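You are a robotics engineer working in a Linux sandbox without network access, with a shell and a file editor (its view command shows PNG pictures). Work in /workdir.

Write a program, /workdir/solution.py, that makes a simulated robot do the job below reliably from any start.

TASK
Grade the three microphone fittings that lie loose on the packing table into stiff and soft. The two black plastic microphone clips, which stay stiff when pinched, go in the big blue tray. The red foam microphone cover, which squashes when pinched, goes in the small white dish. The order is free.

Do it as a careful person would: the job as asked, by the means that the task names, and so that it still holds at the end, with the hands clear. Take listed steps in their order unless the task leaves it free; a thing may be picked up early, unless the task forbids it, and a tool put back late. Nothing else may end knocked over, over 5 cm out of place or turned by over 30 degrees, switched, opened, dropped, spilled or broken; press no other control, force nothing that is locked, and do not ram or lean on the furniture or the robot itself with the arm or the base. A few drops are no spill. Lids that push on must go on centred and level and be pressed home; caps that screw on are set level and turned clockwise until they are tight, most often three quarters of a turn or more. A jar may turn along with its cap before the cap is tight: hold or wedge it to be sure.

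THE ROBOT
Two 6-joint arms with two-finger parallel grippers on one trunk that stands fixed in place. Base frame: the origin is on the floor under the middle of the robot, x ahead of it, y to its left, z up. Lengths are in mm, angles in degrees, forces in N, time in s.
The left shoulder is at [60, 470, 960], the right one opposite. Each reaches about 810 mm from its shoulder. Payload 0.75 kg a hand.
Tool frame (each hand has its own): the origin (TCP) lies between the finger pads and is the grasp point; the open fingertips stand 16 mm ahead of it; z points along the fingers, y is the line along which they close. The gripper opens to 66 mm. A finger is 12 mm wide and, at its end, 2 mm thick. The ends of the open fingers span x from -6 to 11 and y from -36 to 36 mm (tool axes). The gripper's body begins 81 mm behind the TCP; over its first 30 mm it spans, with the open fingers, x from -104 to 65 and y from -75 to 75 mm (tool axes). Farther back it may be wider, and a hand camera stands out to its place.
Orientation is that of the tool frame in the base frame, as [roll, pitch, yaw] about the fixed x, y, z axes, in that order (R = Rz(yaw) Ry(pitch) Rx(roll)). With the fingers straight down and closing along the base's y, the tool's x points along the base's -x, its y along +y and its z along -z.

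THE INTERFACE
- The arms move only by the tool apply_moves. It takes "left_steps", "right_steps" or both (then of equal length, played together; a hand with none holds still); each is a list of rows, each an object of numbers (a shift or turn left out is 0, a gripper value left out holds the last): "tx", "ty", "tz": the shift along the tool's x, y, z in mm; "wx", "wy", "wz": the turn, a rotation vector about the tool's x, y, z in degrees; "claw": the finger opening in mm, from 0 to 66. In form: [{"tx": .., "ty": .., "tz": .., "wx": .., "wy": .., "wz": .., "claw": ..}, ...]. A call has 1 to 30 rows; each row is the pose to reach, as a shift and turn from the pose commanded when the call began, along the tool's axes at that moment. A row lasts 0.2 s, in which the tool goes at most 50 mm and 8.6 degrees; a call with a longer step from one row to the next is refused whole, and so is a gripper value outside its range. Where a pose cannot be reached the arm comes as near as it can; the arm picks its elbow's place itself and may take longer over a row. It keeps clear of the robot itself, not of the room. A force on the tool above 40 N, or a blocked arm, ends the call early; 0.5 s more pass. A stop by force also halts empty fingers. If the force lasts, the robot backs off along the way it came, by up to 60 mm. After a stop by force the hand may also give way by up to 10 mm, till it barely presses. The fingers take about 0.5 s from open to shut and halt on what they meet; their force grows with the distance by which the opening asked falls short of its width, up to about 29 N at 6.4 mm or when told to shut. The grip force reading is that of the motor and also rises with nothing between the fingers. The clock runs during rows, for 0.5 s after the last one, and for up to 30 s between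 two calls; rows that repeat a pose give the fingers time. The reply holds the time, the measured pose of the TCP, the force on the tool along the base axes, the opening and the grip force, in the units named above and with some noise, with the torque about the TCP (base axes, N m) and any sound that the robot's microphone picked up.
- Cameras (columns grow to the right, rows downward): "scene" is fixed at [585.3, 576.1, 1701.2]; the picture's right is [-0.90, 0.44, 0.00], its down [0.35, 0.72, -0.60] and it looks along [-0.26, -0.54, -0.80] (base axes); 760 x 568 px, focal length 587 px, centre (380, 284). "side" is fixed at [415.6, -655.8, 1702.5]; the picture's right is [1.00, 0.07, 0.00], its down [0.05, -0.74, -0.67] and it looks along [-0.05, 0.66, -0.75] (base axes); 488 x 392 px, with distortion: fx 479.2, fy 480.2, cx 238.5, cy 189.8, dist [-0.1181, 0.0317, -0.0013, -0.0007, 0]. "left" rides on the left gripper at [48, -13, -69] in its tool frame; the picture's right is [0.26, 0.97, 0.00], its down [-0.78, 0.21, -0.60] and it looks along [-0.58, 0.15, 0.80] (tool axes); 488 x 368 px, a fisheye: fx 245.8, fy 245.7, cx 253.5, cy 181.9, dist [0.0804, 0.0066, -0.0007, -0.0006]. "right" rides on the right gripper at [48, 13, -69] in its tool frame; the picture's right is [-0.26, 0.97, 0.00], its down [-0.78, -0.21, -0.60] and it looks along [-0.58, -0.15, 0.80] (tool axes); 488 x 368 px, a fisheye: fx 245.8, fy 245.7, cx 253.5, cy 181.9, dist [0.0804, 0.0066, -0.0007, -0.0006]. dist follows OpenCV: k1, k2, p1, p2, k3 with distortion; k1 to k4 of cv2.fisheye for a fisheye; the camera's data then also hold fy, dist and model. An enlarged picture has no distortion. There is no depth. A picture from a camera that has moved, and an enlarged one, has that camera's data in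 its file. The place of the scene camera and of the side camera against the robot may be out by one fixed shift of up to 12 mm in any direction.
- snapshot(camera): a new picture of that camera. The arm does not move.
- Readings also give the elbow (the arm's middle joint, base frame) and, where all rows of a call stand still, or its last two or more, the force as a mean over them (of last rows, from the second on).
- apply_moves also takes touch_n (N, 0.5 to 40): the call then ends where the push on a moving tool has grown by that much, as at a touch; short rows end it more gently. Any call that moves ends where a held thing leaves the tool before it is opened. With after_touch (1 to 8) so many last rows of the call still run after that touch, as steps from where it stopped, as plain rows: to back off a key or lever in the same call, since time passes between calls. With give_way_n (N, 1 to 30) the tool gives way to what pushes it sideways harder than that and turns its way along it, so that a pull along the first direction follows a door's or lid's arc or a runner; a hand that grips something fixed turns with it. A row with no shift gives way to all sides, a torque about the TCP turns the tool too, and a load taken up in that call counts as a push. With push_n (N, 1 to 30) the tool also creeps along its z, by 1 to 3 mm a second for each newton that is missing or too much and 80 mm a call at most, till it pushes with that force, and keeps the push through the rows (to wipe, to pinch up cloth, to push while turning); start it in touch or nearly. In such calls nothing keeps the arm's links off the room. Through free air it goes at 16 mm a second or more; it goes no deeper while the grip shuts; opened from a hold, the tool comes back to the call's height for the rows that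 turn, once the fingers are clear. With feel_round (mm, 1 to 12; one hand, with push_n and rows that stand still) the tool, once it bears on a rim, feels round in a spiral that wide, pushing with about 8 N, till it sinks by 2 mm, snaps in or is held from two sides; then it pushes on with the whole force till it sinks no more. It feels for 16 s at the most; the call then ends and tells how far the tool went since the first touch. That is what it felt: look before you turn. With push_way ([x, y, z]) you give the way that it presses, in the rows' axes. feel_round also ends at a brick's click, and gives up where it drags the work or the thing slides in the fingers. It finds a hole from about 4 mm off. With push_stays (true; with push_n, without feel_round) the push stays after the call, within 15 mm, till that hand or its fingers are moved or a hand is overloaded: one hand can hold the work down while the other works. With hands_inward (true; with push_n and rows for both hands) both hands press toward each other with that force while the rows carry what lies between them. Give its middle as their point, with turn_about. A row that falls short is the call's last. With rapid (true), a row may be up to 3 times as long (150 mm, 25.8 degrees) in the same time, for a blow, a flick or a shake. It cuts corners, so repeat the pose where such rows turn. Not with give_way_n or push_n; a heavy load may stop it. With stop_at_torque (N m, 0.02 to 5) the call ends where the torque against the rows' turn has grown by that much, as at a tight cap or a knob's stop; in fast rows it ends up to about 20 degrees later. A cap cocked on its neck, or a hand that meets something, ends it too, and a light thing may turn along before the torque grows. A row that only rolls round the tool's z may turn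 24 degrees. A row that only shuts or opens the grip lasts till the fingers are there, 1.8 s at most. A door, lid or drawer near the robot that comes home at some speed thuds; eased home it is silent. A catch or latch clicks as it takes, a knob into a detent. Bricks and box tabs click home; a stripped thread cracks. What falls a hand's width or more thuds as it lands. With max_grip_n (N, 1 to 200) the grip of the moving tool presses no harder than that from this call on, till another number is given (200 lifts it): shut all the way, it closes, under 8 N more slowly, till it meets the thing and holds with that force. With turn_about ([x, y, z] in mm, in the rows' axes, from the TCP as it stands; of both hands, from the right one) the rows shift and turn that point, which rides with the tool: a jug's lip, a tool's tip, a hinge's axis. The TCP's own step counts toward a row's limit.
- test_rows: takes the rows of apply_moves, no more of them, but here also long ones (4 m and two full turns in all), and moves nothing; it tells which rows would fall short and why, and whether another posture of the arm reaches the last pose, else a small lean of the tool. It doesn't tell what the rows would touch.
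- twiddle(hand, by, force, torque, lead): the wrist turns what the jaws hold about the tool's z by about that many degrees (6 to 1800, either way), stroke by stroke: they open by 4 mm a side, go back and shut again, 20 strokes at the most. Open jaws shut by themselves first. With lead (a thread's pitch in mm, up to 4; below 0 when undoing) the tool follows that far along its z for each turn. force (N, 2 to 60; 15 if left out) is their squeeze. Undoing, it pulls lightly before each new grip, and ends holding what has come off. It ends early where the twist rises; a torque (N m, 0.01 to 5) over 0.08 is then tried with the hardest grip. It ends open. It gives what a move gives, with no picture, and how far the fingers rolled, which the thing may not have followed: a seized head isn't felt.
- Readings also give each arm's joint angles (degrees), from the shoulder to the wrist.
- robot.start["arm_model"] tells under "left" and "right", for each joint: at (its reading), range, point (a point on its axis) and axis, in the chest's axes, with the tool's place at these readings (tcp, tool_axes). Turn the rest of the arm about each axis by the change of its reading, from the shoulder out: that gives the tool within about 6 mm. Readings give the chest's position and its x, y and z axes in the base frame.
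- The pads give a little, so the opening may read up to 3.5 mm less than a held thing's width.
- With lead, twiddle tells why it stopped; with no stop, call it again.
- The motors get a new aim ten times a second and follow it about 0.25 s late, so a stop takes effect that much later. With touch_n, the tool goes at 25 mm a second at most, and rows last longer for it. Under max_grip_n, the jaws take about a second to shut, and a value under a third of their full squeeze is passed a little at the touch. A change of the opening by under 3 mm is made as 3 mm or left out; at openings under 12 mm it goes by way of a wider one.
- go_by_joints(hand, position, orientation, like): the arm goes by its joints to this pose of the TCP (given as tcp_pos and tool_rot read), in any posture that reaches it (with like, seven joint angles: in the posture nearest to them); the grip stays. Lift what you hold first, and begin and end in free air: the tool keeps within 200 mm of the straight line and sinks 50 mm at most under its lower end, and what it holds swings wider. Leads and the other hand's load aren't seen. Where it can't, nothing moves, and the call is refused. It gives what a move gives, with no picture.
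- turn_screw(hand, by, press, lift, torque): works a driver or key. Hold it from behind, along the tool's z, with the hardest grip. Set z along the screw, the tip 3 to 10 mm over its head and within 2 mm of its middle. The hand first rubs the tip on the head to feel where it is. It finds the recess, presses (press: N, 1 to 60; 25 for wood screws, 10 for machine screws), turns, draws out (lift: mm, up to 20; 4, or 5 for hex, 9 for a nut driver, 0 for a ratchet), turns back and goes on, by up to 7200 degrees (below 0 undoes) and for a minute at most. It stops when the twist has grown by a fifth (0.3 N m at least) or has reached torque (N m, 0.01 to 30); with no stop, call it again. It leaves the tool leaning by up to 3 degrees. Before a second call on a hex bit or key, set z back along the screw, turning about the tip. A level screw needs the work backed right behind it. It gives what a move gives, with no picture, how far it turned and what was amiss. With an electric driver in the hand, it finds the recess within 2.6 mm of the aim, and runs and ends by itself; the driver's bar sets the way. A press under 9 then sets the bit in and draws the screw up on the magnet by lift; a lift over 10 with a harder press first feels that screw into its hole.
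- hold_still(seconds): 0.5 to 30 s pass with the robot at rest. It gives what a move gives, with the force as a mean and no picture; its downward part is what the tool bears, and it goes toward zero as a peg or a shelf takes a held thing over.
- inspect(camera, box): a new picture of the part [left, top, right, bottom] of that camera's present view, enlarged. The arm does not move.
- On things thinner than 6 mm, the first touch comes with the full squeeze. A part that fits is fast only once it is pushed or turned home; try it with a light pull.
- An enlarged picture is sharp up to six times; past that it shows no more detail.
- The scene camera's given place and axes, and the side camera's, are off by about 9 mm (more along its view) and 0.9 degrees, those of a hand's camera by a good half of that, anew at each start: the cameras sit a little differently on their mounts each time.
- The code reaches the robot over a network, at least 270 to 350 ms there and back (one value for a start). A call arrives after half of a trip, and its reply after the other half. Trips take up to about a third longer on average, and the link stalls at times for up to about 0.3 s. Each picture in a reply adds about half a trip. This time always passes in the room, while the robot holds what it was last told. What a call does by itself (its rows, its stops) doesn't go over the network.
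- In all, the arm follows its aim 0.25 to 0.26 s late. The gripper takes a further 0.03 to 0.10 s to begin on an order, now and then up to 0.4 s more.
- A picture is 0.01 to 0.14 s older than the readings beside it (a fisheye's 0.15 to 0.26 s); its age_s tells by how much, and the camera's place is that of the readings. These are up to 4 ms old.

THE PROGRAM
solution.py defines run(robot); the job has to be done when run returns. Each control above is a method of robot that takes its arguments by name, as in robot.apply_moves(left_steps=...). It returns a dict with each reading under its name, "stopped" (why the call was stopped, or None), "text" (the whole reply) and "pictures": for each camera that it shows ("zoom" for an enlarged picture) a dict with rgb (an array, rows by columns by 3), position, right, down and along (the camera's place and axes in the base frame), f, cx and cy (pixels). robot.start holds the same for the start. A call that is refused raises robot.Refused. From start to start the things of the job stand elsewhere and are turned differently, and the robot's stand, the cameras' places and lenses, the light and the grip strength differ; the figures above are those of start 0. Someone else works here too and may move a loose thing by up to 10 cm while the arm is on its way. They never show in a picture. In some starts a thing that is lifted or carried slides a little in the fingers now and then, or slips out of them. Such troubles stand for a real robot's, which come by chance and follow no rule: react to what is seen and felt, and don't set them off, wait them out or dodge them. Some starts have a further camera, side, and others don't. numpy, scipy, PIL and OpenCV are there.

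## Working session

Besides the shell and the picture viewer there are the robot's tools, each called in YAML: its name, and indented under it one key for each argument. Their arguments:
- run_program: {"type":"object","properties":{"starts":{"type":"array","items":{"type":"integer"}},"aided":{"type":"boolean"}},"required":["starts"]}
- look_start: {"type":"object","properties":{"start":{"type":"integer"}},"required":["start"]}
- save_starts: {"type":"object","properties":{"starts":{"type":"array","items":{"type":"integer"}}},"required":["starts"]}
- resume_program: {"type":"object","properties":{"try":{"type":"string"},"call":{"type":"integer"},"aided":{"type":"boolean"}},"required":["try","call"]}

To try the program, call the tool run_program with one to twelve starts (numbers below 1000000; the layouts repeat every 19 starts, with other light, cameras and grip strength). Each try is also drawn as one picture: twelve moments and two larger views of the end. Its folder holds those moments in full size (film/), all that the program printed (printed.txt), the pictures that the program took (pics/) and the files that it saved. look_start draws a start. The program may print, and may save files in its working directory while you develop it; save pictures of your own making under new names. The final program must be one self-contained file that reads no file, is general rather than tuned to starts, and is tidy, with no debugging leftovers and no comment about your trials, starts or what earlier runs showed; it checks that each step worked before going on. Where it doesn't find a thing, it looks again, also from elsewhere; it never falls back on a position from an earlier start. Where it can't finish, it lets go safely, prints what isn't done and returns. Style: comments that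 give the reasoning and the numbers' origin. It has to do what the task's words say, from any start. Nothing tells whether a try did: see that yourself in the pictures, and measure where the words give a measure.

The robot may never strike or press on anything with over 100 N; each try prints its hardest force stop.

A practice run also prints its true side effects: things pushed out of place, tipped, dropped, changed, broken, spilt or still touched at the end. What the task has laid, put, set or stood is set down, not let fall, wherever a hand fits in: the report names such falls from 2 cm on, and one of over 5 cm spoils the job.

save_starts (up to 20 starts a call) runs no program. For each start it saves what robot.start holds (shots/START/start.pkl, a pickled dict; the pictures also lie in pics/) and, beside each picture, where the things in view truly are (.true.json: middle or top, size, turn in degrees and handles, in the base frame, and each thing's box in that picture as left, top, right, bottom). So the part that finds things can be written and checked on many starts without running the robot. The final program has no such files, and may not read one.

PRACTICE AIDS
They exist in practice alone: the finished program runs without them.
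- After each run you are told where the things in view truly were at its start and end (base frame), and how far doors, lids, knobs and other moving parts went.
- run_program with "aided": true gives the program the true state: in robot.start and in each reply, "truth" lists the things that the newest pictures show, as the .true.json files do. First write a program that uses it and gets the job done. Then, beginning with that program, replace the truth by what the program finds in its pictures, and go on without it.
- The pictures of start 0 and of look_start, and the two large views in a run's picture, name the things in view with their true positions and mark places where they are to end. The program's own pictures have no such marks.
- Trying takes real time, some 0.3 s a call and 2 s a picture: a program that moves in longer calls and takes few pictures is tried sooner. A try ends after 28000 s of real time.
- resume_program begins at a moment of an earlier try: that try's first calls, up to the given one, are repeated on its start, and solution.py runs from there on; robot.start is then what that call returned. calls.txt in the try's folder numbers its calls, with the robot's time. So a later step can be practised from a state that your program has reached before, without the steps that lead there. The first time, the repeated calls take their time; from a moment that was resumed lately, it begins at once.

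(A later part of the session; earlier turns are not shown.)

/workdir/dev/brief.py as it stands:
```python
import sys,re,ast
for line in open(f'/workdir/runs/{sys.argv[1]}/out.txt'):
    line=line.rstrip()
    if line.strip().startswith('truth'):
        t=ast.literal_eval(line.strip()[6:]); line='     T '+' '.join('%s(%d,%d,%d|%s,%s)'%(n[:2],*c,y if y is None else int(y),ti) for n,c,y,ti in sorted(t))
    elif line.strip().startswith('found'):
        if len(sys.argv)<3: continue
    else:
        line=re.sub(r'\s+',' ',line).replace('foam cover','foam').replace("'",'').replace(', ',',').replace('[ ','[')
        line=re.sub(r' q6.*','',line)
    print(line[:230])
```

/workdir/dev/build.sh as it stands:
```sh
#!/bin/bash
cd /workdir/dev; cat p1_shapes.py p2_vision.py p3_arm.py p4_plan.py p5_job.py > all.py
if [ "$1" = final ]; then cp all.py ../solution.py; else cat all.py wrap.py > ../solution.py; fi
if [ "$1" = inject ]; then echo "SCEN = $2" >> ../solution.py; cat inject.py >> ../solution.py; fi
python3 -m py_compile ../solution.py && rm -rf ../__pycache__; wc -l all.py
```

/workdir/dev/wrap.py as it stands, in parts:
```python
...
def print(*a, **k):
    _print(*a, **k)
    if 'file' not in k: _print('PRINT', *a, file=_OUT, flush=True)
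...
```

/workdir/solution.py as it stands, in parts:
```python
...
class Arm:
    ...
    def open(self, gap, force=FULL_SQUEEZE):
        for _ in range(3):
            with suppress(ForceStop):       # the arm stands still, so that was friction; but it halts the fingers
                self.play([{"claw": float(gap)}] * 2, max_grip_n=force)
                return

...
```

run_program:
  starts: [655177,269858,779838,377951,835833,725995,990248,884400,777849,685719]
  aided: false

```text
start 655177: the program ran to its end; ended at 167 s after 81 calls; force stops 0; side effects: none; picture: runs/019_start655177/film.png
truly, at the start (base frame, mm): microphone clip middle [358.0, 135.0, 878.0], turned 39.0 degrees; outgoing mail tray top [470.0, -110.0, 863.0], turned 90.0 degrees; microphone clip middle [468.0, 144.0, 878.0], turned 103.0 degrees; foam windscreen middle [420.0, 220.0, 895.0]; pick dish top [420.0, 360.0, 863.0], turned 90.0 degrees; outgoing mail tray middle [470.0, -110.0, 885.0], turned 90.0 degrees; pick dish middle [420.0, 360.0, 867.0], turned 90.0 degrees; rubber stamp middle [415.0, -330.0, 896.0], turned -90.0 degrees; postal scale tare key middle [657.0, 80.0, 893.0], slid to -0.0 (shut 0.0, open 3.0)
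truly, at the end (base frame, mm): microphone clip middle [476.0, -25.0, 881.0], turned 49.0 degrees; outgoing mail tray top [470.0, -110.0, 863.0], turned 90.0 degrees; microphone clip middle [406.0, -31.0, 881.0], turned 52.0 degrees; foam windscreen middle [420.0, 360.0, 898.0]; pick dish top [420.0, 360.0, 863.0], turned 90.0 degrees; rubber stamp middle [415.0, -430.0, 896.0], turned -90.0 degrees; rubber stamp middle [415.0, -330.0, 896.0], turned -90.0 degrees; print transfer middle [385.0, 700.0, 860.0], its own corners [[335.0, 765.0, 860.0], [335.0, 635.0, 860.0], [435.0, 635.0, 860.0], [435.0, 765.0, 860.0]], 100% lying open; pick dish middle [420.0, 360.0, 867.0], turned 90.0 degrees; sealer timer knob middle [556.0, 628.0, 885.0], turned to 0.0 degrees (shut 0.0, open 270.0); ink pad middle [585.0, -360.0, 868.0], turned -90.0 degrees; sealer arm middle [714.0, 610.0, 992.0], turned to -0.0 degrees (shut 0.0, open 22.0)
truly, parts that move: postal scale tare key slides from 0 (shut) to 3 (open) mm: -0 at the start, -0 to -0 on the way, -0 at the end; sealer timer knob turns from 0 (shut) to 270 (open) degrees: 0 at the start, 0 to 0 on the way, 0 at the end; sealer arm turns from 0 (shut) to 22 (open) degrees: -0 at the start, -0 to -0 on the way, -0 at the end; postal scale power key slides from 0 (shut) to 3 (open) mm: -0 at the start, -0 to -0 on the way, -0 at the end; postage print key slides from 0 (shut) to 3 (open) mm: -0 at the start, -0 to -0 on the way, -0 at the end; scale pan slides from 0 (shut) to 10 (open) mm: 0.6 at the start, 0.6 to 0.6 on the way, 0.6 at the end
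The foam cover, 60 mm wide, pinches to 10 mm: soft.
The clip, 34 mm wide, pinches to 33 mm: stiff.
The clip, 34 mm wide, pinches to 33 mm: stiff.
Done: 1 of 1 foam cover(s) in the white dish.
Done: 2 of 2 clip(s) in the blue tray.

start 269858: the program ran to its end; ended at 166 s after 84 calls; force stops 0; side effects: none; picture: runs/019_start269858/film.png
truly, at the start (base frame, mm): microphone clip middle [435.0, 179.0, 878.0], turned -120.0 degrees; outgoing mail tray top [470.0, -60.0, 863.0], turned 90.0 degrees; microphone clip middle [568.0, 240.0, 878.0], turned -107.0 degrees; foam windscreen middle [420.0, 270.0, 895.0]; pick dish top [420.0, 410.0, 863.0], turned 90.0 degrees; outgoing mail tray middle [470.0, -60.0, 885.0], turned 90.0 degrees; rubber stamp middle [415.0, -280.0, 896.0], turned -90.0 degrees; pick dish middle [420.0, 410.0, 867.0], turned 90.0 degrees; rubber stamp middle [415.0, -380.0, 896.0], turned -90.0 degrees; postal scale power key middle [657.0, 290.0, 893.0], slid to -0.0 (shut 0.0, open 3.0)
truly, at the end (base frame, mm): microphone clip middle [425.0, 16.0, 881.0], turned -143.0 degrees; outgoing mail tray top [470.0, -60.0, 863.0], turned 90.0 degrees; microphone clip middle [477.0, 32.0, 881.0], turned -174.0 degrees; foam windscreen middle [423.0, 412.0, 898.0]; pick dish top [420.0, 410.0, 863.0], turned 90.0 degrees; rubber stamp middle [415.0, -380.0, 896.0], turned -90.0 degrees; pick dish middle [420.0, 410.0, 867.0], turned 90.0 degrees; rubber stamp middle [415.0, -280.0, 896.0], turned -90.0 degrees; print transfer middle [385.0, 750.0, 860.0], its own corners [[335.0, 815.0, 860.0], [335.0, 685.0, 860.0], [435.0, 685.0, 860.0], [435.0, 815.0, 860.0]], 100% lying open; sealer timer knob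 middle [556.0, 678.0, 885.0], turned to 0.0 degrees (shut 0.0, open 270.0); ink pad middle [585.0, -310.0, 868.0], turned -90.0 degrees
truly, parts that move: postal scale power key slides from 0 (shut) to 3 (open) mm: -0 at the start, -0 to -0 on the way, -0 at the end; sealer timer knob turns from 0 (shut) to 270 (open) degrees: 0 at the start, 0 to 0 on the way, 0 at the end; postal scale tare key slides from 0 (shut) to 3 (open) mm: -0 at the start, -0 to -0 on the way, -0 at the end; postage print key slides from 0 (shut) to 3 (open) mm: -0 at the start, -0 to -0 on the way, -0 at the end; sealer arm turns from 0 (shut) to 22 (open) degrees: -0 at the start, -0 to -0 on the way, -0 at the end; scale pan slides from 0 (shut) to 10 (open) mm: 0.6 at the start, 0.6 to 0.6 on the way, 0.6 at the end
The foam cover, 60 mm wide, pinches to 7 mm: soft.
The clip, 34 mm wide, pinches to 33 mm: stiff.
The clip, 34 mm wide, pinches to 33 mm: stiff.
Done: 1 of 1 foam cover(s) in the white dish.
Done: 2 of 2 clip(s) in the blue tray.

start 779838: the program ran to its end; ended at 176 s after 87 calls; force stops 0; side effects: none; picture: runs/019_start779838/film.png
truly, at the start (base frame, mm): microphone clip middle [363.0, 122.0, 878.0], turned 163.0 degrees; outgoing mail tray top [470.0, -110.0, 863.0], turned 90.0 degrees; microphone clip middle [515.0, 178.0, 878.0], turned 119.0 degrees; foam windscreen middle [420.0, 220.0, 895.0]; pick dish top [420.0, 360.0, 863.0], turned 90.0 degrees; outgoing mail tray middle [470.0, -110.0, 885.0], turned 90.0 degrees; pick dish middle [420.0, 360.0, 867.0], turned 90.0 degrees; rubber stamp middle [415.0, -330.0, 896.0], turned -90.0 degrees; postal scale tare key middle [657.0, 80.0, 893.0], slid to -0.0 (shut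 0.0, open 3.0)
truly, at the end (base frame, mm): microphone clip middle [483.0, -34.0, 881.0], turned -177.0 degrees; outgoing mail tray top [470.0, -110.0, 863.0], turned 90.0 degrees; microphone clip middle [417.0, -27.0, 881.0], turned 36.0 degrees; foam windscreen middle [423.0, 359.0, 898.0]; pick dish top [420.0, 360.0, 863.0], turned 90.0 degrees; rubber stamp middle [415.0, -430.0, 896.0], turned -90.0 degrees; rubber stamp middle [415.0, -330.0, 896.0], turned -90.0 degrees; print transfer middle [385.0, 700.0, 860.0], its own corners [[335.0, 765.0, 860.0], [335.0, 635.0, 860.0], [435.0, 635.0, 860.0], [435.0, 765.0, 860.0]], 100% lying open; pick dish middle [420.0, 360.0, 867.0], turned 90.0 degrees; sealer timer knob middle [556.0, 628.0, 885.0], turned to 0.0 degrees (shut 0.0, open 270.0); ink pad middle [585.0, -360.0, 868.0], turned -90.0 degrees; sealer arm middle [714.0, 610.0, 992.0], turned to -0.0 degrees (shut 0.0, open 22.0)
truly, parts that move: postal scale tare key slides from 0 (shut) to 3 (open) mm: -0 at the start, -0 to -0 on the way, -0 at the end; sealer timer knob turns from 0 (shut) to 270 (open) degrees: 0 at the start, 0 to 0 on the way, 0 at the end; sealer arm turns from 0 (shut) to 22 (open) degrees: -0 at the start, -0 to -0 on the way, -0 at the end; postal scale power key slides from 0 (shut) to 3 (open) mm: -0 at the start, -0 to -0 on the way, -0 at the end; postage print key slides from 0 (shut) to 3 (open) mm: -0 at the start, -0 to -0 on the way, -0 at the end; scale pan slides from 0 (shut) to 10 (open) mm: 0.6 at the start, 0.6 to 0.6 on the way, 0.6 at the end
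The foam cover, 60 mm wide, pinches to 7 mm: soft.
The clip, 34 mm wide, pinches to 33 mm: stiff.
The clip, 34 mm wide, pinches to 33 mm: stiff.
Done: 1 of 1 foam cover(s) in the white dish.
Done: 2 of 2 clip(s) in the blue tray.

start 377951: the program ran to its end; ended at 177 s after 90 calls; force stops 0; side effects: none; picture: runs/019_start377951/film.png
truly, at the start (base frame, mm): microphone clip middle [392.0, 131.0, 878.0], turned -129.0 degrees; outgoing mail tray top [470.0, -110.0, 863.0], turned 90.0 degrees; microphone clip middle [507.0, 187.0, 878.0], turned 159.0 degrees; foam windscreen middle [420.0, 220.0, 895.0]; pick dish top [420.0, 360.0, 863.0], turned 90.0 degrees; pick dish middle [420.0, 360.0, 867.0], turned 90.0 degrees; rubber stamp middle [415.0, -430.0, 896.0], turned -90.0 degrees; rubber stamp middle [415.0, -330.0, 896.0], turned -90.0 degrees; postal scale power key middle [657.0, 240.0, 893.0], slid to -0.0 (shut 0.0, open 3.0); ink pad middle [585.0, -360.0, 868.0], turned -90.0 degrees; postal scale tare key middle [657.0, 80.0, 893.0], slid to -0.0 (shut 0.0, open 3.0); outgoing mail tray middle [470.0, -110.0, 885.0], turned 90.0 degrees
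truly, at the end (base frame, mm): microphone clip middle [427.0, -37.0, 881.0], turned -145.0 degrees; outgoing mail tray top [470.0, -110.0, 863.0], turned 90.0 degrees; microphone clip middle [479.0, -27.0, 881.0], turned -175.0 degrees; foam windscreen middle [423.0, 361.0, 898.0]; pick dish top [420.0, 360.0, 863.0], turned 90.0 degrees; rubber stamp middle [415.0, -430.0, 896.0], turned -90.0 degrees; rubber stamp middle [415.0, -330.0, 896.0], turned -90.0 degrees; pick dish middle [420.0, 360.0, 867.0], turned 90.0 degrees; print transfer middle [385.0, 700.0, 860.0], its own corners [[335.0, 765.0, 860.0], [335.0, 635.0, 860.0], [435.0, 635.0, 860.0], [435.0, 765.0, 860.0]], 100% lying open; sealer timer knob middle [556.0, 628.0, 885.0], turned to 0.0 degrees (shut 0.0, open 270.0); ink pad middle [585.0, -360.0, 868.0], turned -90.0 degrees; sealer arm middle [714.0, 610.0, 992.0], turned to -0.0 degrees (shut 0.0, open 22.0); outgoing mail tray middle [470.0, -110.0, 885.0], turned 90.0 degrees
truly, parts that move: postal scale power key slides from 0 (shut) to 3 (open) mm: -0 at the start, -0 to -0 on the way, -0 at the end; postal scale tare key slides from 0 (shut) to 3 (open) mm: -0 at the start, -0 to -0 on the way, -0 at the end; sealer timer knob turns from 0 (shut) to 270 (open) degrees: 0 at the start, 0 to 0 on the way, 0 at the end; sealer arm turns from 0 (shut) to 22 (open) degrees: -0 at the start, -0 to -0 on the way, -0 at the end; postage print key slides from 0 (shut) to 3 (open) mm: -0 at the start, -0 to -0 on the way, -0 at the end; scale pan slides from 0 (shut) to 10 (open) mm: 0.6 at the start, 0.6 to 0.6 on the way, 0.6 at the end
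The foam cover, 60 mm wide, pinches to 8 mm: soft.
The clip, 34 mm wide, pinches to 33 mm: stiff.
The clip, 34 mm wide, pinches to 33 mm: stiff.
Done: 1 of 1 foam cover(s) in the white dish.
Done: 2 of 2 clip(s) in the blue tray.

start 835833: the program ran to its end; ended at 190 s after 92 calls; force stops 0; side effects: none; picture: runs/019_start835833/film.png
truly, at the start (base frame, mm): microphone clip middle [381.0, 61.0, 878.0], turned -96.0 degrees; outgoing mail tray top [470.0, -160.0, 863.0], turned 90.0 degrees; microphone clip middle [590.0, 138.0, 878.0], turned 169.0 degrees; foam windscreen middle [420.0, 170.0, 895.0]; pick dish top [420.0, 310.0, 863.0], turned 90.0 degrees; pick dish middle [420.0, 310.0, 867.0], turned 90.0 degrees; outgoing mail tray middle [470.0, -160.0, 885.0], turned 90.0 degrees; postal scale power key middle [657.0, 190.0, 893.0], slid to -0.0 (shut 0.0, open 3.0); rubber stamp middle [415.0, -380.0, 896.0], turned -90.0 degrees; postal scale tare key middle [657.0, 30.0, 893.0], slid to -0.0 (shut 0.0, open 3.0)
truly, at the end (base frame, mm): microphone clip middle [497.0, -94.0, 881.0], turned -162.0 degrees; outgoing mail tray top [470.0, -160.0, 863.0], turned 90.0 degrees; microphone clip middle [443.0, -103.0, 881.0], turned -146.0 degrees; foam windscreen middle [424.0, 311.0, 898.0]; pick dish top [420.0, 310.0, 863.0], turned 90.0 degrees; rubber stamp middle [415.0, -480.0, 896.0], turned -90.0 degrees; rubber stamp middle [415.0, -380.0, 896.0], turned -90.0 degrees; print transfer middle [385.0, 650.0, 860.0], its own corners [[335.0, 715.0, 860.0], [335.0, 585.0, 860.0], [435.0, 585.0, 860.0], [435.0, 715.0, 860.0]], 100% lying open; sealer timer knob middle [556.0, 578.0, 885.0], turned to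 0.0 degrees (shut 0.0, open 270.0); pick dish middle [420.0, 310.0, 867.0], turned 90.0 degrees; ink pad middle [585.0, -410.0, 868.0], turned -90.0 degrees; outgoing mail tray middle [470.0, -160.0, 885.0], turned 90.0 degrees; sealer arm middle [714.0, 560.0, 992.0], turned to -0.0 degrees (shut 0.0, open 22.0)
truly, parts that move: postal scale power key slides from 0 (shut) to 3 (open) mm: -0 at the start, -0 to -0 on the way, -0 at the end; postal scale tare key slides from 0 (shut) to 3 (open) mm: -0 at the start, -0 to -0 on the way, -0 at the end; sealer timer knob turns from 0 (shut) to 270 (open) degrees: 0 at the start, 0 to 0 on the way, 0 at the end; sealer arm turns from 0 (shut) to 22 (open) degrees: -0 at the start, -0 to -0 on the way, -0 at the end; postage print key slides from 0 (shut) to 3 (open) mm: -0 at the start, -0 to -0 on the way, -0 at the end; scale pan slides from 0 (shut) to 10 (open) mm: 0.6 at the start, 0.6 to 0.6 on the way, 0.6 at the end
The foam cover, 60 mm wide, pinches to 9 mm: soft.
The clip, 34 mm wide, pinches to 33 mm: stiff.
The clip, 34 mm wide, pinches to 33 mm: stiff.
Done: 1 of 1 foam cover(s) in the white dish.
Done: 2 of 2 clip(s) in the blue tray.

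start 725995: the program ran to its end; ended at 225 s after 102 calls; force stops 0; side effects: none; picture: runs/019_start725995/film.png
truly, at the start (base frame, mm): microphone clip middle [465.0, 65.0, 878.0], turned 80.0 degrees; outgoing mail tray top [470.0, -160.0, 863.0], turned 90.0 degrees; microphone clip middle [547.0, 111.0, 878.0], turned 113.0 degrees; foam windscreen middle [420.0, 170.0, 895.0]; pick dish top [420.0, 310.0, 863.0], turned 90.0 degrees; outgoing mail tray middle [470.0, -160.0, 885.0], turned 90.0 degrees; pick dish middle [420.0, 310.0, 867.0], turned 90.0 degrees; rubber stamp middle [415.0, -380.0, 896.0], turned -90.0 degrees; postal scale tare key middle [657.0, 30.0, 893.0], slid to -0.0 (shut 0.0, open 3.0); postal scale power key middle [657.0, 190.0, 893.0], slid to -0.0 (shut 0.0, open 3.0)
truly, at the end (base frame, mm): microphone clip middle [417.0, -70.0, 881.0], turned 34.0 degrees; outgoing mail tray top [470.0, -160.0, 863.0], turned 90.0 degrees; microphone clip middle [496.0, -77.0, 881.0], turned 23.0 degrees; foam windscreen middle [423.0, 309.0, 898.0]; pick dish top [420.0, 310.0, 863.0], turned 90.0 degrees; rubber stamp middle [415.0, -380.0, 896.0], turned -90.0 degrees; rubber stamp middle [415.0, -480.0, 896.0], turned -90.0 degrees; print transfer middle [385.0, 650.0, 860.0], its own corners [[335.0, 715.0, 860.0], [335.0, 585.0, 860.0], [435.0, 585.0, 860.0], [435.0, 715.0, 860.0]], 100% lying open; sealer timer knob middle [556.0, 578.0, 885.0], turned to 0.0 degrees (shut 0.0, open 270.0); pick dish middle [420.0, 310.0, 867.0], turned 90.0 degrees; ink pad middle [585.0, -410.0, 868.0], turned -90.0 degrees; outgoing mail tray middle [470.0, -160.0, 885.0], turned 90.0 degrees; sealer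 arm middle [714.0, 560.0, 992.0], turned to -0.0 degrees (shut 0.0, open 22.0)
truly, parts that move: postal scale tare key slides from 0 (shut) to 3 (open) mm: -0 at the start, -0 to -0 on the way, -0 at the end; postal scale power key slides from 0 (shut) to 3 (open) mm: -0 at the start, -0 to -0 on the way, -0 at the end; sealer timer knob turns from 0 (shut) to 270 (open) degrees: 0 at the start, 0 to 0 on the way, 0 at the end; sealer arm turns from 0 (shut) to 22 (open) degrees: -0 at the start, -0 to -0 on the way, -0 at the end; postage print key slides from 0 (shut) to 3 (open) mm: -0 at the start, -0 to -0 on the way, -0 at the end; scale pan slides from 0 (shut) to 10 (open) mm: 0.6 at the start, 0.6 to 0.6 on the way, 0.6 at the end
The clip, 34 mm wide, pinches to 33 mm: stiff.
The clip, 34 mm wide, pinches to 33 mm: stiff.
The foam cover, 60 mm wide, pinches to 8 mm: soft.
Done: 1 of 1 foam cover(s) in the white dish.
Done: 2 of 2 clip(s) in the blue tray.

start 990248: the program ran to its end; ended at 174 s after 87 calls; force stops 0; side effects: none; picture: runs/019_start990248/film.png
truly, at the start (base frame, mm): microphone clip middle [355.0, 101.0, 878.0], turned 40.0 degrees; outgoing mail tray top [520.0, -110.0, 863.0], turned 90.0 degrees; microphone clip middle [584.0, 157.0, 878.0], turned -97.0 degrees; foam windscreen middle [470.0, 220.0, 895.0]; pick dish top [470.0, 360.0, 863.0], turned 90.0 degrees; pick dish middle [470.0, 360.0, 867.0], turned 90.0 degrees; outgoing mail tray middle [520.0, -110.0, 885.0], turned 90.0 degrees; rubber stamp middle [465.0, -330.0, 896.0], turned -90.0 degrees; postal scale power key middle [707.0, 240.0, 893.0], slid to -0.0 (shut 0.0, open 3.0)
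truly, at the end (base frame, mm): microphone clip middle [524.0, -37.0, 881.0], turned 39.0 degrees; outgoing mail tray top [520.0, -110.0, 863.0], turned 90.0 degrees; microphone clip middle [484.0, -70.0, 881.0], turned -126.0 degrees; foam windscreen middle [473.0, 359.0, 898.0]; pick dish top [470.0, 360.0, 863.0], turned 90.0 degrees; rubber stamp middle [465.0, -430.0, 896.0], turned -90.0 degrees; rubber stamp middle [465.0, -330.0, 896.0], turned -90.0 degrees; print transfer middle [435.0, 700.0, 860.0], its own corners [[385.0, 765.0, 860.0], [385.0, 635.0, 860.0], [485.0, 635.0, 860.0], [485.0, 765.0, 860.0]], 100% lying open; pick dish middle [470.0, 360.0, 867.0], turned 90.0 degrees; sealer timer knob middle [606.0, 628.0, 885.0], turned to 0.0 degrees (shut 0.0, open 270.0); ink pad middle [635.0, -360.0, 868.0], turned -90.0 degrees
truly, parts that move: postal scale power key slides from 0 (shut) to 3 (open) mm: -0 at the start, -0 to -0 on the way, -0 at the end; sealer timer knob turns from 0 (shut) to 270 (open) degrees: 0 at the start, 0 to 0 on the way, 0 at the end; postal scale tare key slides from 0 (shut) to 3 (open) mm: -0 at the start, -0 to -0 on the way, -0 at the end; postage print key slides from 0 (shut) to 3 (open) mm: -0 at the start, -0 to -0 on the way, -0 at the end; sealer arm turns from 0 (shut) to 22 (open) degrees: -0 at the start, -0 to -0 on the way, -0 at the end; scale pan slides from 0 (shut) to 10 (open) mm: 0.6 at the start, 0.6 to 0.6 on the way, 0.6 at the end
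The foam cover, 60 mm wide, pinches to 6 mm: soft.
The clip, 34 mm wide, pinches to 33 mm: stiff.
The clip, 34 mm wide, pinches to 33 mm: stiff.
Done: 1 of 1 foam cover(s) in the white dish.
Done: 2 of 2 clip(s) in the blue tray.

start 884400: the program ran to its end; ended at 201 s after 95 calls; force stops 0; side effects: none; picture: runs/019_start884400/film.png
truly, at the start (base frame, mm): microphone clip middle [446.0, 75.0, 878.0], turned 110.0 degrees; outgoing mail tray top [520.0, -160.0, 863.0], turned 90.0 degrees; microphone clip middle [595.0, 109.0, 878.0], turned -38.0 degrees; foam windscreen middle [470.0, 170.0, 895.0]; pick dish top [470.0, 310.0, 863.0], turned 90.0 degrees; pick dish middle [470.0, 310.0, 867.0], turned 90.0 degrees; outgoing mail tray middle [520.0, -160.0, 885.0], turned 90.0 degrees; rubber stamp middle [465.0, -380.0, 896.0], turned -90.0 degrees; postal scale power key middle [707.0, 190.0, 893.0], slid to -0.0 (shut 0.0, open 3.0)
truly, at the end (base frame, mm): microphone clip middle [482.0, -80.0, 881.0], turned 6.0 degrees; outgoing mail tray top [520.0, -160.0, 863.0], turned 90.0 degrees; microphone clip middle [541.0, -90.0, 881.0], turned -150.0 degrees; foam windscreen middle [472.0, 310.0, 898.0]; pick dish top [470.0, 310.0, 863.0], turned 90.0 degrees; rubber stamp middle [465.0, -480.0, 896.0], turned -90.0 degrees; rubber stamp middle [465.0, -380.0, 896.0], turned -90.0 degrees; print transfer middle [435.0, 650.0, 860.0], its own corners [[385.0, 715.0, 860.0], [385.0, 585.0, 860.0], [485.0, 585.0, 860.0], [485.0, 715.0, 860.0]], 100% lying open; pick dish middle [470.0, 310.0, 867.0], turned 90.0 degrees; sealer timer knob middle [606.0, 578.0, 885.0], turned to 0.0 degrees (shut 0.0, open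 270.0); ink pad middle [635.0, -410.0, 868.0], turned -90.0 degrees; outgoing mail tray middle [520.0, -160.0, 885.0], turned 90.0 degrees
truly, parts that move: postal scale power key slides from 0 (shut) to 3 (open) mm: -0 at the start, -0 to -0 on the way, -0 at the end; sealer timer knob turns from 0 (shut) to 270 (open) degrees: 0 at the start, 0 to 0 on the way, 0 at the end; postal scale tare key slides from 0 (shut) to 3 (open) mm: -0 at the start, -0 to -0 on the way, -0 at the end; postage print key slides from 0 (shut) to 3 (open) mm: -0 at the start, -0 to -0 on the way, -0 at the end; sealer arm turns from 0 (shut) to 22 (open) degrees: -0 at the start, -0 to -0 on the way, -0 at the end; scale pan slides from 0 (shut) to 10 (open) mm: 0.6 at the start, 0.6 to 0.6 on the way, 0.6 at the end
The foam cover, 60 mm wide, pinches to 6 mm: soft.
The clip, 34 mm wide, pinches to 34 mm: stiff.
The clip, 34 mm wide, pinches to 33 mm: stiff.
Done: 1 of 1 foam cover(s) in the white dish.
Done: 2 of 2 clip(s) in the blue tray.

start 777849: the program ran to its end; ended at 183 s after 92 calls; force stops 0; side effects: none; picture: runs/019_start777849/film.png
truly, at the start (base frame, mm): microphone clip middle [325.0, 88.0, 878.0], turned -135.0 degrees; outgoing mail tray top [470.0, -110.0, 863.0], turned 90.0 degrees; microphone clip middle [539.0, 244.0, 878.0], turned -70.0 degrees; foam windscreen middle [420.0, 220.0, 895.0]; pick dish top [420.0, 360.0, 863.0], turned 90.0 degrees; pick dish middle [420.0, 360.0, 867.0], turned 90.0 degrees; outgoing mail tray middle [470.0, -110.0, 885.0], turned 90.0 degrees; rubber stamp middle [415.0, -330.0, 896.0], turned -90.0 degrees; postal scale power key middle [657.0, 240.0, 893.0], slid to -0.0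 (shut 0.0, open 3.0); postal scale tare key middle [657.0, 80.0, 893.0], slid to -0.0 (shut 0.0, open 3.0); rubber stamp middle [415.0, -430.0, 896.0], turned -90.0 degrees
truly, at the end (base frame, mm): microphone clip middle [485.0, -26.0, 881.0], turned -174.0 degrees; outgoing mail tray top [470.0, -109.0, 863.0], turned 90.0 degrees; microphone clip middle [429.0, -36.0, 881.0], turned -138.0 degrees; foam windscreen middle [421.0, 357.0, 898.0]; pick dish top [420.0, 360.0, 863.0], turned 90.0 degrees; rubber stamp middle [415.0, -430.0, 896.0], turned -90.0 degrees; rubber stamp middle [415.0, -330.0, 896.0], turned -90.0 degrees; print transfer middle [385.0, 700.0, 860.0], its own corners [[335.0, 765.0, 860.0], [335.0, 635.0, 860.0], [435.0, 635.0, 860.0], [435.0, 765.0, 860.0]], 100% lying open; pick dish middle [420.0, 360.0, 867.0], turned 90.0 degrees; sealer timer knob middle [556.0, 628.0, 885.0], turned to 0.0 degrees (shut 0.0, open 270.0); ink pad middle [585.0, -360.0, 868.0], turned -90.0 degrees; sealer arm middle [714.0, 610.0, 992.0], turned to -0.0 degrees (shut 0.0, open 22.0)
truly, parts that move: postal scale power key slides from 0 (shut) to 3 (open) mm: -0 at the start, -0 to -0 on the way, -0 at the end; postal scale tare key slides from 0 (shut) to 3 (open) mm: -0 at the start, -0 to -0 on the way, -0 at the end; sealer timer knob turns from 0 (shut) to 270 (open) degrees: 0 at the start, 0 to 0 on the way, 0 at the end; sealer arm turns from 0 (shut) to 22 (open) degrees: -0 at the start, -0 to -0 on the way, -0 at the end; postage print key slides from 0 (shut) to 3 (open) mm: -0 at the start, -0 to -0 on the way, -0 at the end; scale pan slides from 0 (shut) to 10 (open) mm: 0.6 at the start, 0.6 to 0.6 on the way, 0.6 at the end
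The foam cover, 60 mm wide, pinches to 6 mm: soft.
The clip, 34 mm wide, pinches to 33 mm: stiff.
The clip, 34 mm wide, pinches to 33 mm: stiff.
Done: 1 of 1 foam cover(s) in the white dish.
Done: 2 of 2 clip(s) in the blue tray.

start 685719: the program ran to its end; ended at 326 s after 153 calls; force stops 0; side effects: none; picture: runs/019_start685719/film.png
truly, at the start (base frame, mm): microphone clip middle [315.0, -12.0, 878.0], turned -34.0 degrees; outgoing mail tray top [470.0, -160.0, 863.0], turned 90.0 degrees; microphone clip middle [567.0, 96.0, 878.0], turned -44.0 degrees; foam windscreen middle [420.0, 170.0, 895.0]; pick dish top [420.0, 310.0, 863.0], turned 90.0 degrees; pick dish middle [420.0, 310.0, 867.0], turned 90.0 degrees; outgoing mail tray middle [470.0, -160.0, 885.0], turned 90.0 degrees; rubber stamp middle [415.0, -380.0, 896.0], turned -90.0 degrees; postal scale power key middle [657.0, 190.0, 893.0], slid to -0.0 (shut 0.0, open 3.0); postal scale tare key middle [657.0, 30.0, 893.0], slid to -0.0 (shut 0.0, open 3.0)
truly, at the end (base frame, mm): microphone clip middle [163.0, -47.0, 60.0], turned -131.0 degrees; outgoing mail tray top [470.0, -159.0, 863.0], turned 90.0 degrees; microphone clip middle [497.0, -82.0, 881.0], turned -161.0 degrees; foam windscreen middle [421.0, 309.0, 898.0]; pick dish top [420.0, 310.0, 863.0], turned 90.0 degrees; rubber stamp middle [415.0, -480.0, 896.0], turned -90.0 degrees; rubber stamp middle [415.0, -380.0, 896.0], turned -90.0 degrees; print transfer middle [385.0, 650.0, 860.0], its own corners [[335.0, 715.0, 860.0], [335.0, 585.0, 860.0], [435.0, 585.0, 860.0], [435.0, 715.0, 860.0]], 100% lying open; sealer timer knob middle [556.0, 578.0, 885.0], turned to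 0.0 degrees (shut 0.0, open 270.0); pick dish middle [420.0, 310.0, 867.0], turned 90.0 degrees; ink pad middle [585.0, -410.0, 868.0], turned -90.0 degrees; outgoing mail tray middle [470.0, -159.0, 885.0], turned 90.0 degrees; sealer arm middle [714.0, 560.0, 992.0], turned to -0.0 degrees (shut 0.0, open 22.0)
truly, parts that move: postal scale power key slides from 0 (shut) to 3 (open) mm: -0 at the start, -0 to -0 on the way, -0 at the end; postal scale tare key slides from 0 (shut) to 3 (open) mm: -0 at the start, -0 to -0 on the way, -0 at the end; sealer timer knob turns from 0 (shut) to 270 (open) degrees: 0 at the start, 0 to 0 on the way, 0 at the end; sealer arm turns from 0 (shut) to 22 (open) degrees: -0 at the start, -0 to -0 on the way, -0 at the end; postage print key slides from 0 (shut) to 3 (open) mm: -0 at the start, -0 to -0 on the way, -0 at the end; scale pan slides from 0 (shut) to 10 (open) mm: 0.6 at the start, 0.6 to 0.6 on the way, 0.6 at the end
The foam cover, 60 mm wide, pinches to 6 mm: soft.
The clip, 34 mm wide, pinches to 33 mm: stiff.
Trying again, as the left hand was stopped in row 4 (left hand): the held thing left the tool; the commanded pose is now the measured one.
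The clip, 34 mm wide, pinches to 34 mm: stiff.
Done: 1 of 1 foam cover(s) in the white dish.
Not done: 1 of 2 clip(s) in the blue tray.
```

```bash
cd /workdir/runs/019_start685719; ls . film pics | head -80; cat calls.txt | cut -c1-220 | head -90; cat printed.txt
```

```text
.:
calls.txt
film
film.png
pics
printed.txt
solution.py

film:
00_0s.png
01_22s.png
02_48s.png
03_65s.png
04_88s.png
05_105s.png
06_134s.png
07_159s.png
08_191s.png
09_222s.png
10_274s.png
11_326s.png

pics:
000_left.json
000_left.png
000_right.json
000_right.png
000_scene.json
000_scene.png
000_side.json
000_side.png
005_scene.json
005_scene.png
006_side.json
006_side.png
008_left.json
008_left.png
011_left.json
011_left.png
014_left.json
014_left.png
017_left.json
017_left.png
021_left.json
021_left.png
024_left.json
024_left.png
033_left.json
033_left.png
045_left.json
045_left.png
049_left.json
049_left.png
052_left.json
052_left.png
055_left.json
055_left.png
070_left.json
070_left.png
076_left.json
076_left.png
080_left.json
080_left.png
090_left.json
090_left.png
102_left.json
102_left.png
106_scene.json
106_scene.png
107_side.json
107_side.png
109_left.json
109_left.png
112_left.json
112_left.png
114_left.json
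114_left.png
117_left.json
117_left.png
119_left.json
1 2.9 s apply_moves
2 4.0 s apply_moves
3 6.8 s apply_moves
4 7.2 s snapshot
5 7.7 s snapshot
6 11.8 s apply_moves
7 12.1 s snapshot
8 21.9 s apply_moves
9 22.3 s snapshot
10 31.2 s apply_moves
11 31.6 s snapshot
12 37.1 s apply_moves
13 37.4 s snapshot
14 40.7 s apply_moves
15 42.5 s apply_moves
16 42.9 s snapshot
17 47.7 s apply_moves
18 48.0 s snapshot
19 53.6 s apply_moves
20 59.7 s apply_moves
21 61.2 s apply_moves
22 62.3 s apply_moves
23 64.8 s apply_moves
24 65.1 s snapshot
25 67.6 s apply_moves
26 68.6 s apply_moves
27 70.3 s apply_moves
28 71.5 s apply_moves
29 73.0 s apply_moves
30 74.7 s apply_moves
31 76.3 s apply_moves
32 77.3 s apply_moves
33 78.6 s apply_moves
34 78.9 s snapshot
35 80.2 s apply_moves
36 81.9 s apply_moves
37 82.2 s snapshot
38 88.4 s apply_moves
39 88.7 s snapshot
40 91.7 s apply_moves
41 93.2 s apply_moves
42 93.5 s snapshot
43 97.0 s apply_moves
44 98.2 s apply_moves
45 99.7 s apply_moves
46 102.7 s apply_moves
47 104.0 s apply_moves
48 105.2 s apply_moves
49 106.3 s apply_moves
50 107.9 s apply_moves
51 108.9 s apply_moves
52 112.0 s apply_moves
53 112.3 s snapshot
54 118.9 s apply_moves
55 120.0 s apply_moves
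56 121.2 s apply_moves
57 122.2 s apply_moves
58 122.6 s snapshot
59 125.9 s apply_moves
60 127.4 s apply_moves
61 127.7 s snapshot
62 132.1 s apply_moves
63 133.6 s apply_moves
64 135.9 s apply_moves
65 137.1 s apply_moves
66 142.0 s apply_moves
67 144.0 s apply_moves
68 145.3 s apply_moves
69 145.6 s snapshot
70 148.6 s apply_moves
71 150.1 s apply_moves
72 151.9 s apply_moves
73 153.4 s apply_moves
74 155.0 s apply_moves
75 156.3 s apply_moves
76 157.8 s apply_moves
77 158.9 s apply_moves
78 160.9 s apply_moves
79 161.2 s snapshot
80 164.1 s apply_moves
81 167.9 s apply_moves
82 168.2 s snapshot
83 168.8 s snapshot
84 172.9 s apply_moves
85 173.3 s snapshot
86 180.9 s apply_moves
87 181.2 s snapshot
88 187.2 s apply_moves
89 187.6 s snapshot
90 191.1 s apply_moves
The foam cover, 60 mm wide, pinches to 6 mm: soft.
The clip, 34 mm wide, pinches to 33 mm: stiff.
Trying again, as the left hand was stopped in row 4 (left hand): the held thing left the tool; the commanded pose is now the measured one.
The clip, 34 mm wide, pinches to 34 mm: stiff.
Done: 1 of 1 foam cover(s) in the white dish.
Not done: 1 of 2 clip(s) in the blue tray.
```

View /workdir/runs/019_start685719/film.png

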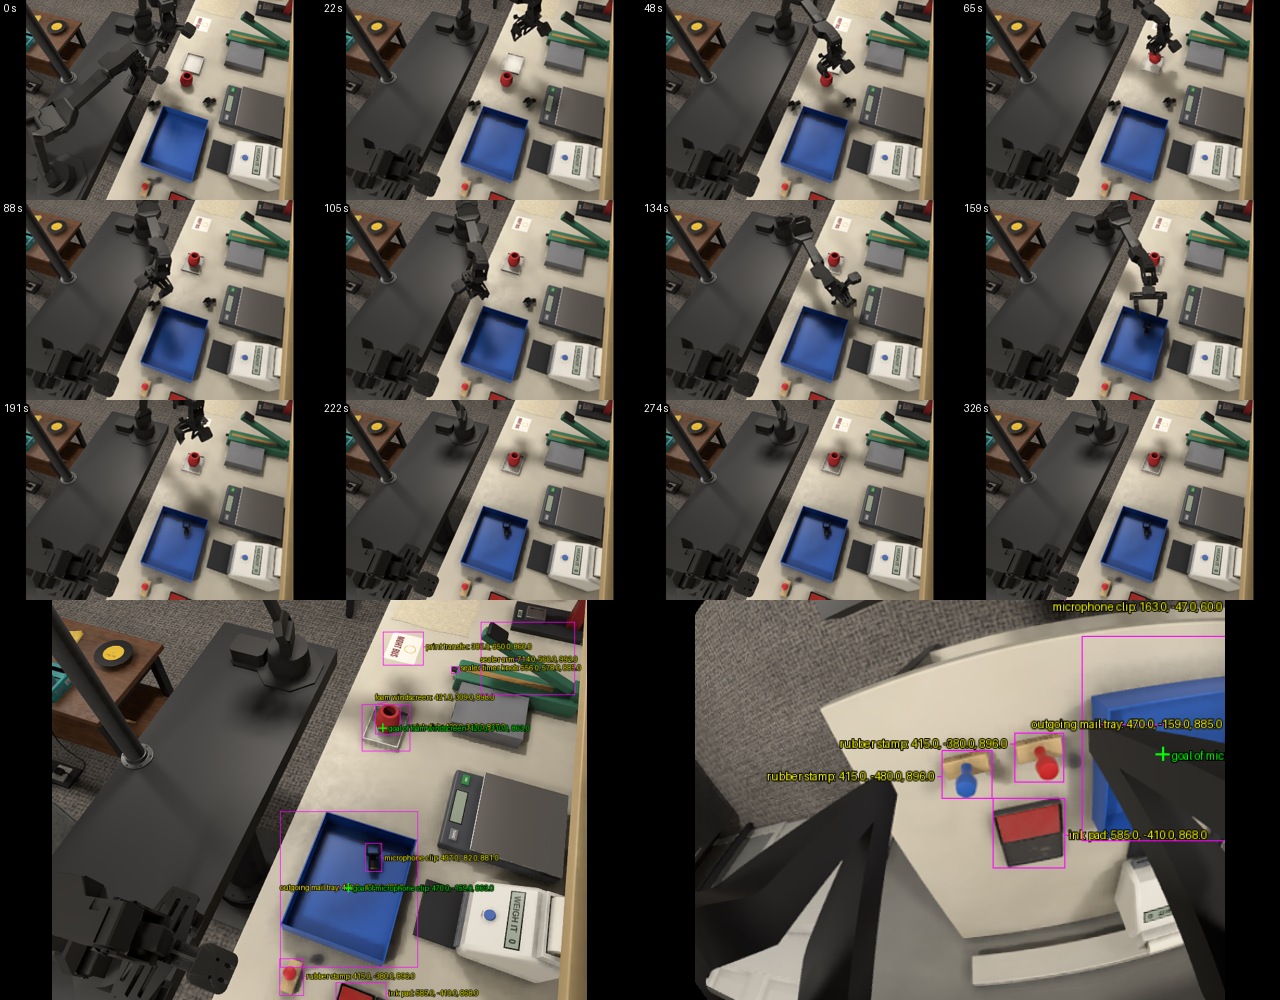

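```bash
cd /workdir/dev; cp ../solution.py /workdir/dev/final019.py; mkdir -p bak019; cp p?_*.py bak019/; ./build.sh; cd /workdir/runs/019_start685719; ls pics | grep png | tr '\n' ' '; python3 - <<'E'
from PIL import Image
ims=[Image.open(f) for f in ['film/05_105s.png','pics/049_left.png','pics/052_left.png','pics/055_left.png','pics/045_left.png']]
print([i.size for i in ims])
E
```

```text
1252 all.py
000_left.png 000_right.png 000_scene.png 000_side.png 005_scene.png 006_side.png 008_left.png 011_left.png 014_left.png 017_left.png 021_left.png 024_left.png 033_left.png 045_left.png 049_left.png 052_left.png 055_left.png 070_left.png 076_left.png 080_left.png 090_left.png 102_left.png 106_scene.png 107_side.png 109_left.png 112_left.png 114_left.png 117_left.png 119_left.png 121_left.png 125_left.png 127_left.png 130_left.png 134_scene.png 135_side.png 137_left.png 140_left.png 142_left.png 144_left.png 147_left.png 149_left.png 152_left.png 155_left.png 157_left.png 161_scene.png 162_side.png 164_left.png 166_left.png 169_left.png 171_left.png 173_left.png 175_left.png 179_left.png 181_left.png 183_left.png [(640, 400), (488, 368), (488, 368), (488, 368), (488, 368)]
```

run_program:
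  starts: [685719]
  aided: true

```text
start 685719: the program ran to its end; ended at 174 s after 91 calls; force stops 0; side effects: none; picture: runs/020_start685719/film.png
truly, at the start (base frame, mm): microphone clip middle [315.0, -12.0, 878.0], turned -34.0 degrees; outgoing mail tray top [470.0, -160.0, 863.0], turned 90.0 degrees; microphone clip middle [567.0, 96.0, 878.0], turned -44.0 degrees; foam windscreen middle [420.0, 170.0, 895.0]; pick dish top [420.0, 310.0, 863.0], turned 90.0 degrees; pick dish middle [420.0, 310.0, 867.0], turned 90.0 degrees; outgoing mail tray middle [470.0, -160.0, 885.0], turned 90.0 degrees; rubber stamp middle [415.0, -380.0, 896.0], turned -90.0 degrees; postal scale power key middle [657.0, 190.0, 893.0], slid to -0.0 (shut 0.0, open 3.0); postal scale tare key middle [657.0, 30.0, 893.0], slid to -0.0 (shut 0.0, open 3.0)
truly, at the end (base frame, mm): microphone clip middle [473.0, -56.0, 881.0], turned 29.0 degrees; outgoing mail tray top [470.0, -160.0, 863.0], turned 90.0 degrees; microphone clip middle [441.0, -91.0, 881.0], turned -129.0 degrees; foam windscreen middle [422.0, 309.0, 898.0]; pick dish top [420.0, 310.0, 863.0], turned 90.0 degrees; rubber stamp middle [415.0, -480.0, 896.0], turned -90.0 degrees; rubber stamp middle [415.0, -380.0, 896.0], turned -90.0 degrees; print transfer middle [385.0, 650.0, 860.0], its own corners [[335.0, 715.0, 860.0], [335.0, 585.0, 860.0], [435.0, 585.0, 860.0], [435.0, 715.0, 860.0]], 100% lying open; sealer timer knob middle [556.0, 578.0, 885.0], turned to 0.0 degrees (shut 0.0, open 270.0); pick dish middle [420.0, 310.0, 867.0], turned 90.0 degrees; ink pad middle [585.0, -410.0, 868.0], turned -90.0 degrees; outgoing mail tray middle [470.0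, -160.0, 885.0], turned 90.0 degrees; sealer arm middle [714.0, 560.0, 992.0], turned to -0.0 degrees (shut 0.0, open 22.0)
truly, parts that move: postal scale power key slides from 0 (shut) to 3 (open) mm: -0 at the start, -0 to -0 on the way, -0 at the end; postal scale tare key slides from 0 (shut) to 3 (open) mm: -0 at the start, -0 to -0 on the way, -0 at the end; sealer timer knob turns from 0 (shut) to 270 (open) degrees: 0 at the start, 0 to 0 on the way, 0 at the end; sealer arm turns from 0 (shut) to 22 (open) degrees: -0 at the start, -0 to -0 on the way, -0 at the end; postage print key slides from 0 (shut) to 3 (open) mm: -0 at the start, -0 to -0 on the way, -0 at the end; scale pan slides from 0 (shut) to 10 (open) mm: 0.6 at the start, 0.6 to 0.6 on the way, 0.6 at the end
The foam cover, 60 mm wide, pinches to 7 mm: soft.
The clip, 34 mm wide, pinches to 33 mm: stiff.
The clip, 34 mm wide, pinches to 34 mm: stiff.
Done: 1 of 1 foam cover(s) in the white dish.
Done: 2 of 2 clip(s) in the blue tray.
```

```bash
cd /workdir/runs/019_start685719; python3 - <<'E'
from PIL import Image
import numpy as np
fs=['film/04_88s.png','film/05_105s.png']
W=Image.new('RGB',(1464,400+368))
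for i,f in enumerate(fs): W.paste(Image.open(f),(i*640,0))
for i,f in enumerate(['pics/052_left.png','pics/055_left.png','pics/070_left.png']):
    a=np.array(Image.open(f).convert('RGB'))/255.
    W.paste(Image.fromarray((255*a**.7).astype(np.uint8)),(i*488,400))
W.save('/tmp/a.png')
E
cd /workdir/dev; python3 brief.py 020_start685719 | sed -n 30,75p
```

```text
PRINT The foam,60 mm wide,pinches to 7 mm: soft.
== place call 20
 release [425 306 929 0 0 -24] (foam,0,422.3,307.3,2,0.0) tilt 0 room 47
 glide 21 [421 166 953 0 0 -25] D 513 miss [-2.1 1.8 -14.4] 1.8deg F 8 gap 6.5
 glide 22 [421 166 953 0 0 -25] D 513 miss [-0.6 1.5 -5.9] 0.9deg F 7 gap 6.5
 glide 23 [425 306 953 0 0 -24] D 448 miss [2.4 -5.3 4.9] 1.3deg F 17 gap 6.5
LOOK 6 call 24 err [-0.8 1.6 -2. ] (476.2,-155.2,92,0.99,0.18) (421.0,307.8,93,1.0) [(clip,0,315.8,-11.6,-32,0.92),(clip,0,575.3,98.8,-42,1.01)]
     T fo(425,303,928|None,None) mi(315,-12,878|-34,15) mi(567,96,878|-44,15) pi(420,310,867|90,0)
 release [423 307 929 0 0 -24] (foam,0,421.0,307.8,2,0.0) tilt 0 room 47
 glide 25 [423 307 953 0 0 -24] D 446 miss [0.1 -0.7 0.2] 0.3deg F 18 gap 6.5
== set_down call 25
 glide 26 [423 307 959 0 0 -24] D 449 miss [-2.2 1.8 -4.5] 0.8deg F 9 gap 6.5
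 glide 27 [423 307 925 0 0 -24] D 435 miss [3.3 -0.5 18.2] 2.2deg F 6 gap 6.5
 call 28 ({claw: 0.0},{max_grip_n: 3.0}) gap 6.5 F 6.2 {}
 glide 29 [423 307 925 0 0 -24] D 435 miss [1.4 0. 3.1] 0.4deg F 5 gap 7.0
 call 30 ({claw: 66.0},{max_grip_n: 200}) gap 65.9 F 0.1 {}
 glide 31 [424 307 987 0 0 -24] D 463 miss [-2.5 1.2 -17.9] 2.2deg F 9 gap 65.9
 glide 32 [424 307 987 0 0 -24] D 463 miss [-0.1 0.2 0.1] 0.2deg F 10 gap 65.9
 call 33 ({claw: 66.0},{max_grip_n: 200}) gap 65.9 F 0.1 {}
== check_home call 34
 glide 35 [424 306 1019 0 0 -24] D 480 miss [0.3 0.1 -1.9] 0.0deg F 8 gap 65.9
 glide 36 [429 318 1120 2 5 -24] D 556 miss [-6.1 0.2 13.6] 2.4deg F 20 gap 65.9
LOOK 7 call 37 err [-0.8 1.6 -2. ] (476.2,-155.2,92,0.99,0.19) (425.2,308.8,92,0.98) [(clip,0,315.8,-11.6,-32,0.92),(clip,0,575.3,98.8,-42,1.01),(foam,0,427.5,307.2,3,0.97)]
     T fo(422,309,898|None,None) mi(315,-12,878|-34,15) mi(567,96,878|-44,15) ou(470,-160,885|90,0) pi(420,310,867|90,0)
== pick call 37
 grasp [308 -23 900 -10 6 -122] roll 0 twist -59 room 11
 glide 38 [318 -8 988 -10 6 -122] D 568 miss [1.4 6.5 -0.9] 1.0deg F 23 gap 65.9
LOOK 8 call 39 err [2.9 0.9 -1.7] (479.0,-156.0,92,0.92,0.27) (425.2,308.8,92,0.98) [(clip,0,575.3,98.8,-42,1.01),(foam,0,427.5,307.2,3,0.97),(clip,0,312.2,-14.9,-31,0.87)]
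     T fo(422,309,898|None,None) mi(315,-12,878|-34,15) mi(567,96,878|-44,15) ou(470,-160,885|90,0) pi(420,310,867|90,0)
 grasp [306 -26 900 -17 10 -121] roll 0 twist -58 room 11
 glide 40 [313 -14 937 -17 10 -121] D 539 miss [-1.3 -5.2 0.4] 0.7deg F 8 gap 65.9
 call 41 ({claw: 50.0},{max_grip_n: 200}) gap 50.0 F 0.0 {}
LOOK 9 call 42 err [-1.1 0.9 -2.1] (475.6,-159.0,92,1.0,0.18) (425.2,308.8,92,0.98) [(clip,0,575.3,98.8,-42,1.01),(foam,0,427.5,307.2,3,0.97),(clip,0,313.2,-15.1,-32,0.92)]
     T fo(422,309,898|None,None) mi(315,-12,878|-34,15) mi(567,96,878|-44,15) ou(470,-160,885|90,0) pi(420,310,867|90,0)
 grasp [306 -27 900 -10 6 -122] roll 0 twist -58 room 11
 glide 43 [310 -20 939 -10 6 -122] D 559 miss [0.6 1.7 1.1] 0.7deg F 24 gap 50.0
LOOK 10 call 44 err [-0. 0.8 -2.2] (474.5,-156.1,92,1.0,0.18) (425.2,308.8,92,0.98) [(clip,0,575.3,98.8,-42,1.01),(foam,0,427.5,307.2,3,0.97),(clip,0,313.2,-14.3,-32,0.88)]
     T fo(422,309,898|None,None) mi(315,-12,878|-34,15) mi(567,96,878|-44,15) ou(470,-160,885|90,0) pi(420,310,867|90,0)
 grasp [306 -26 900 -10 6 -122] roll 0 twist -58 room 10
 glide 45 [306 -26 900 -10 6 -122] D 551 miss [2.1 -0.6 4.4] 0.2deg F 6 gap 50.0
 call 46 ({claw: 0.0},{max_grip_n: 200}) gap 32.9 F 33.7 {}
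PRINT The clip,34 mm wide,pinches to 33 mm: stiff.
== place call 46
 release [478 -63 914 -27 -18 -56] (clip,0,474.6,-58.0,34,0.0) tilt 20 room 12
 glide 47 [308 -27 979 -12 5 -122] D 570 miss [-1.1 0.5 -28.1] 2.7deg F 7 gap 32.9
 glide 48 [308 -27 979 -12 5 -122] D 570 miss [-0.4 0.2 0.6] 0.4deg F 8 gap 32.9
```

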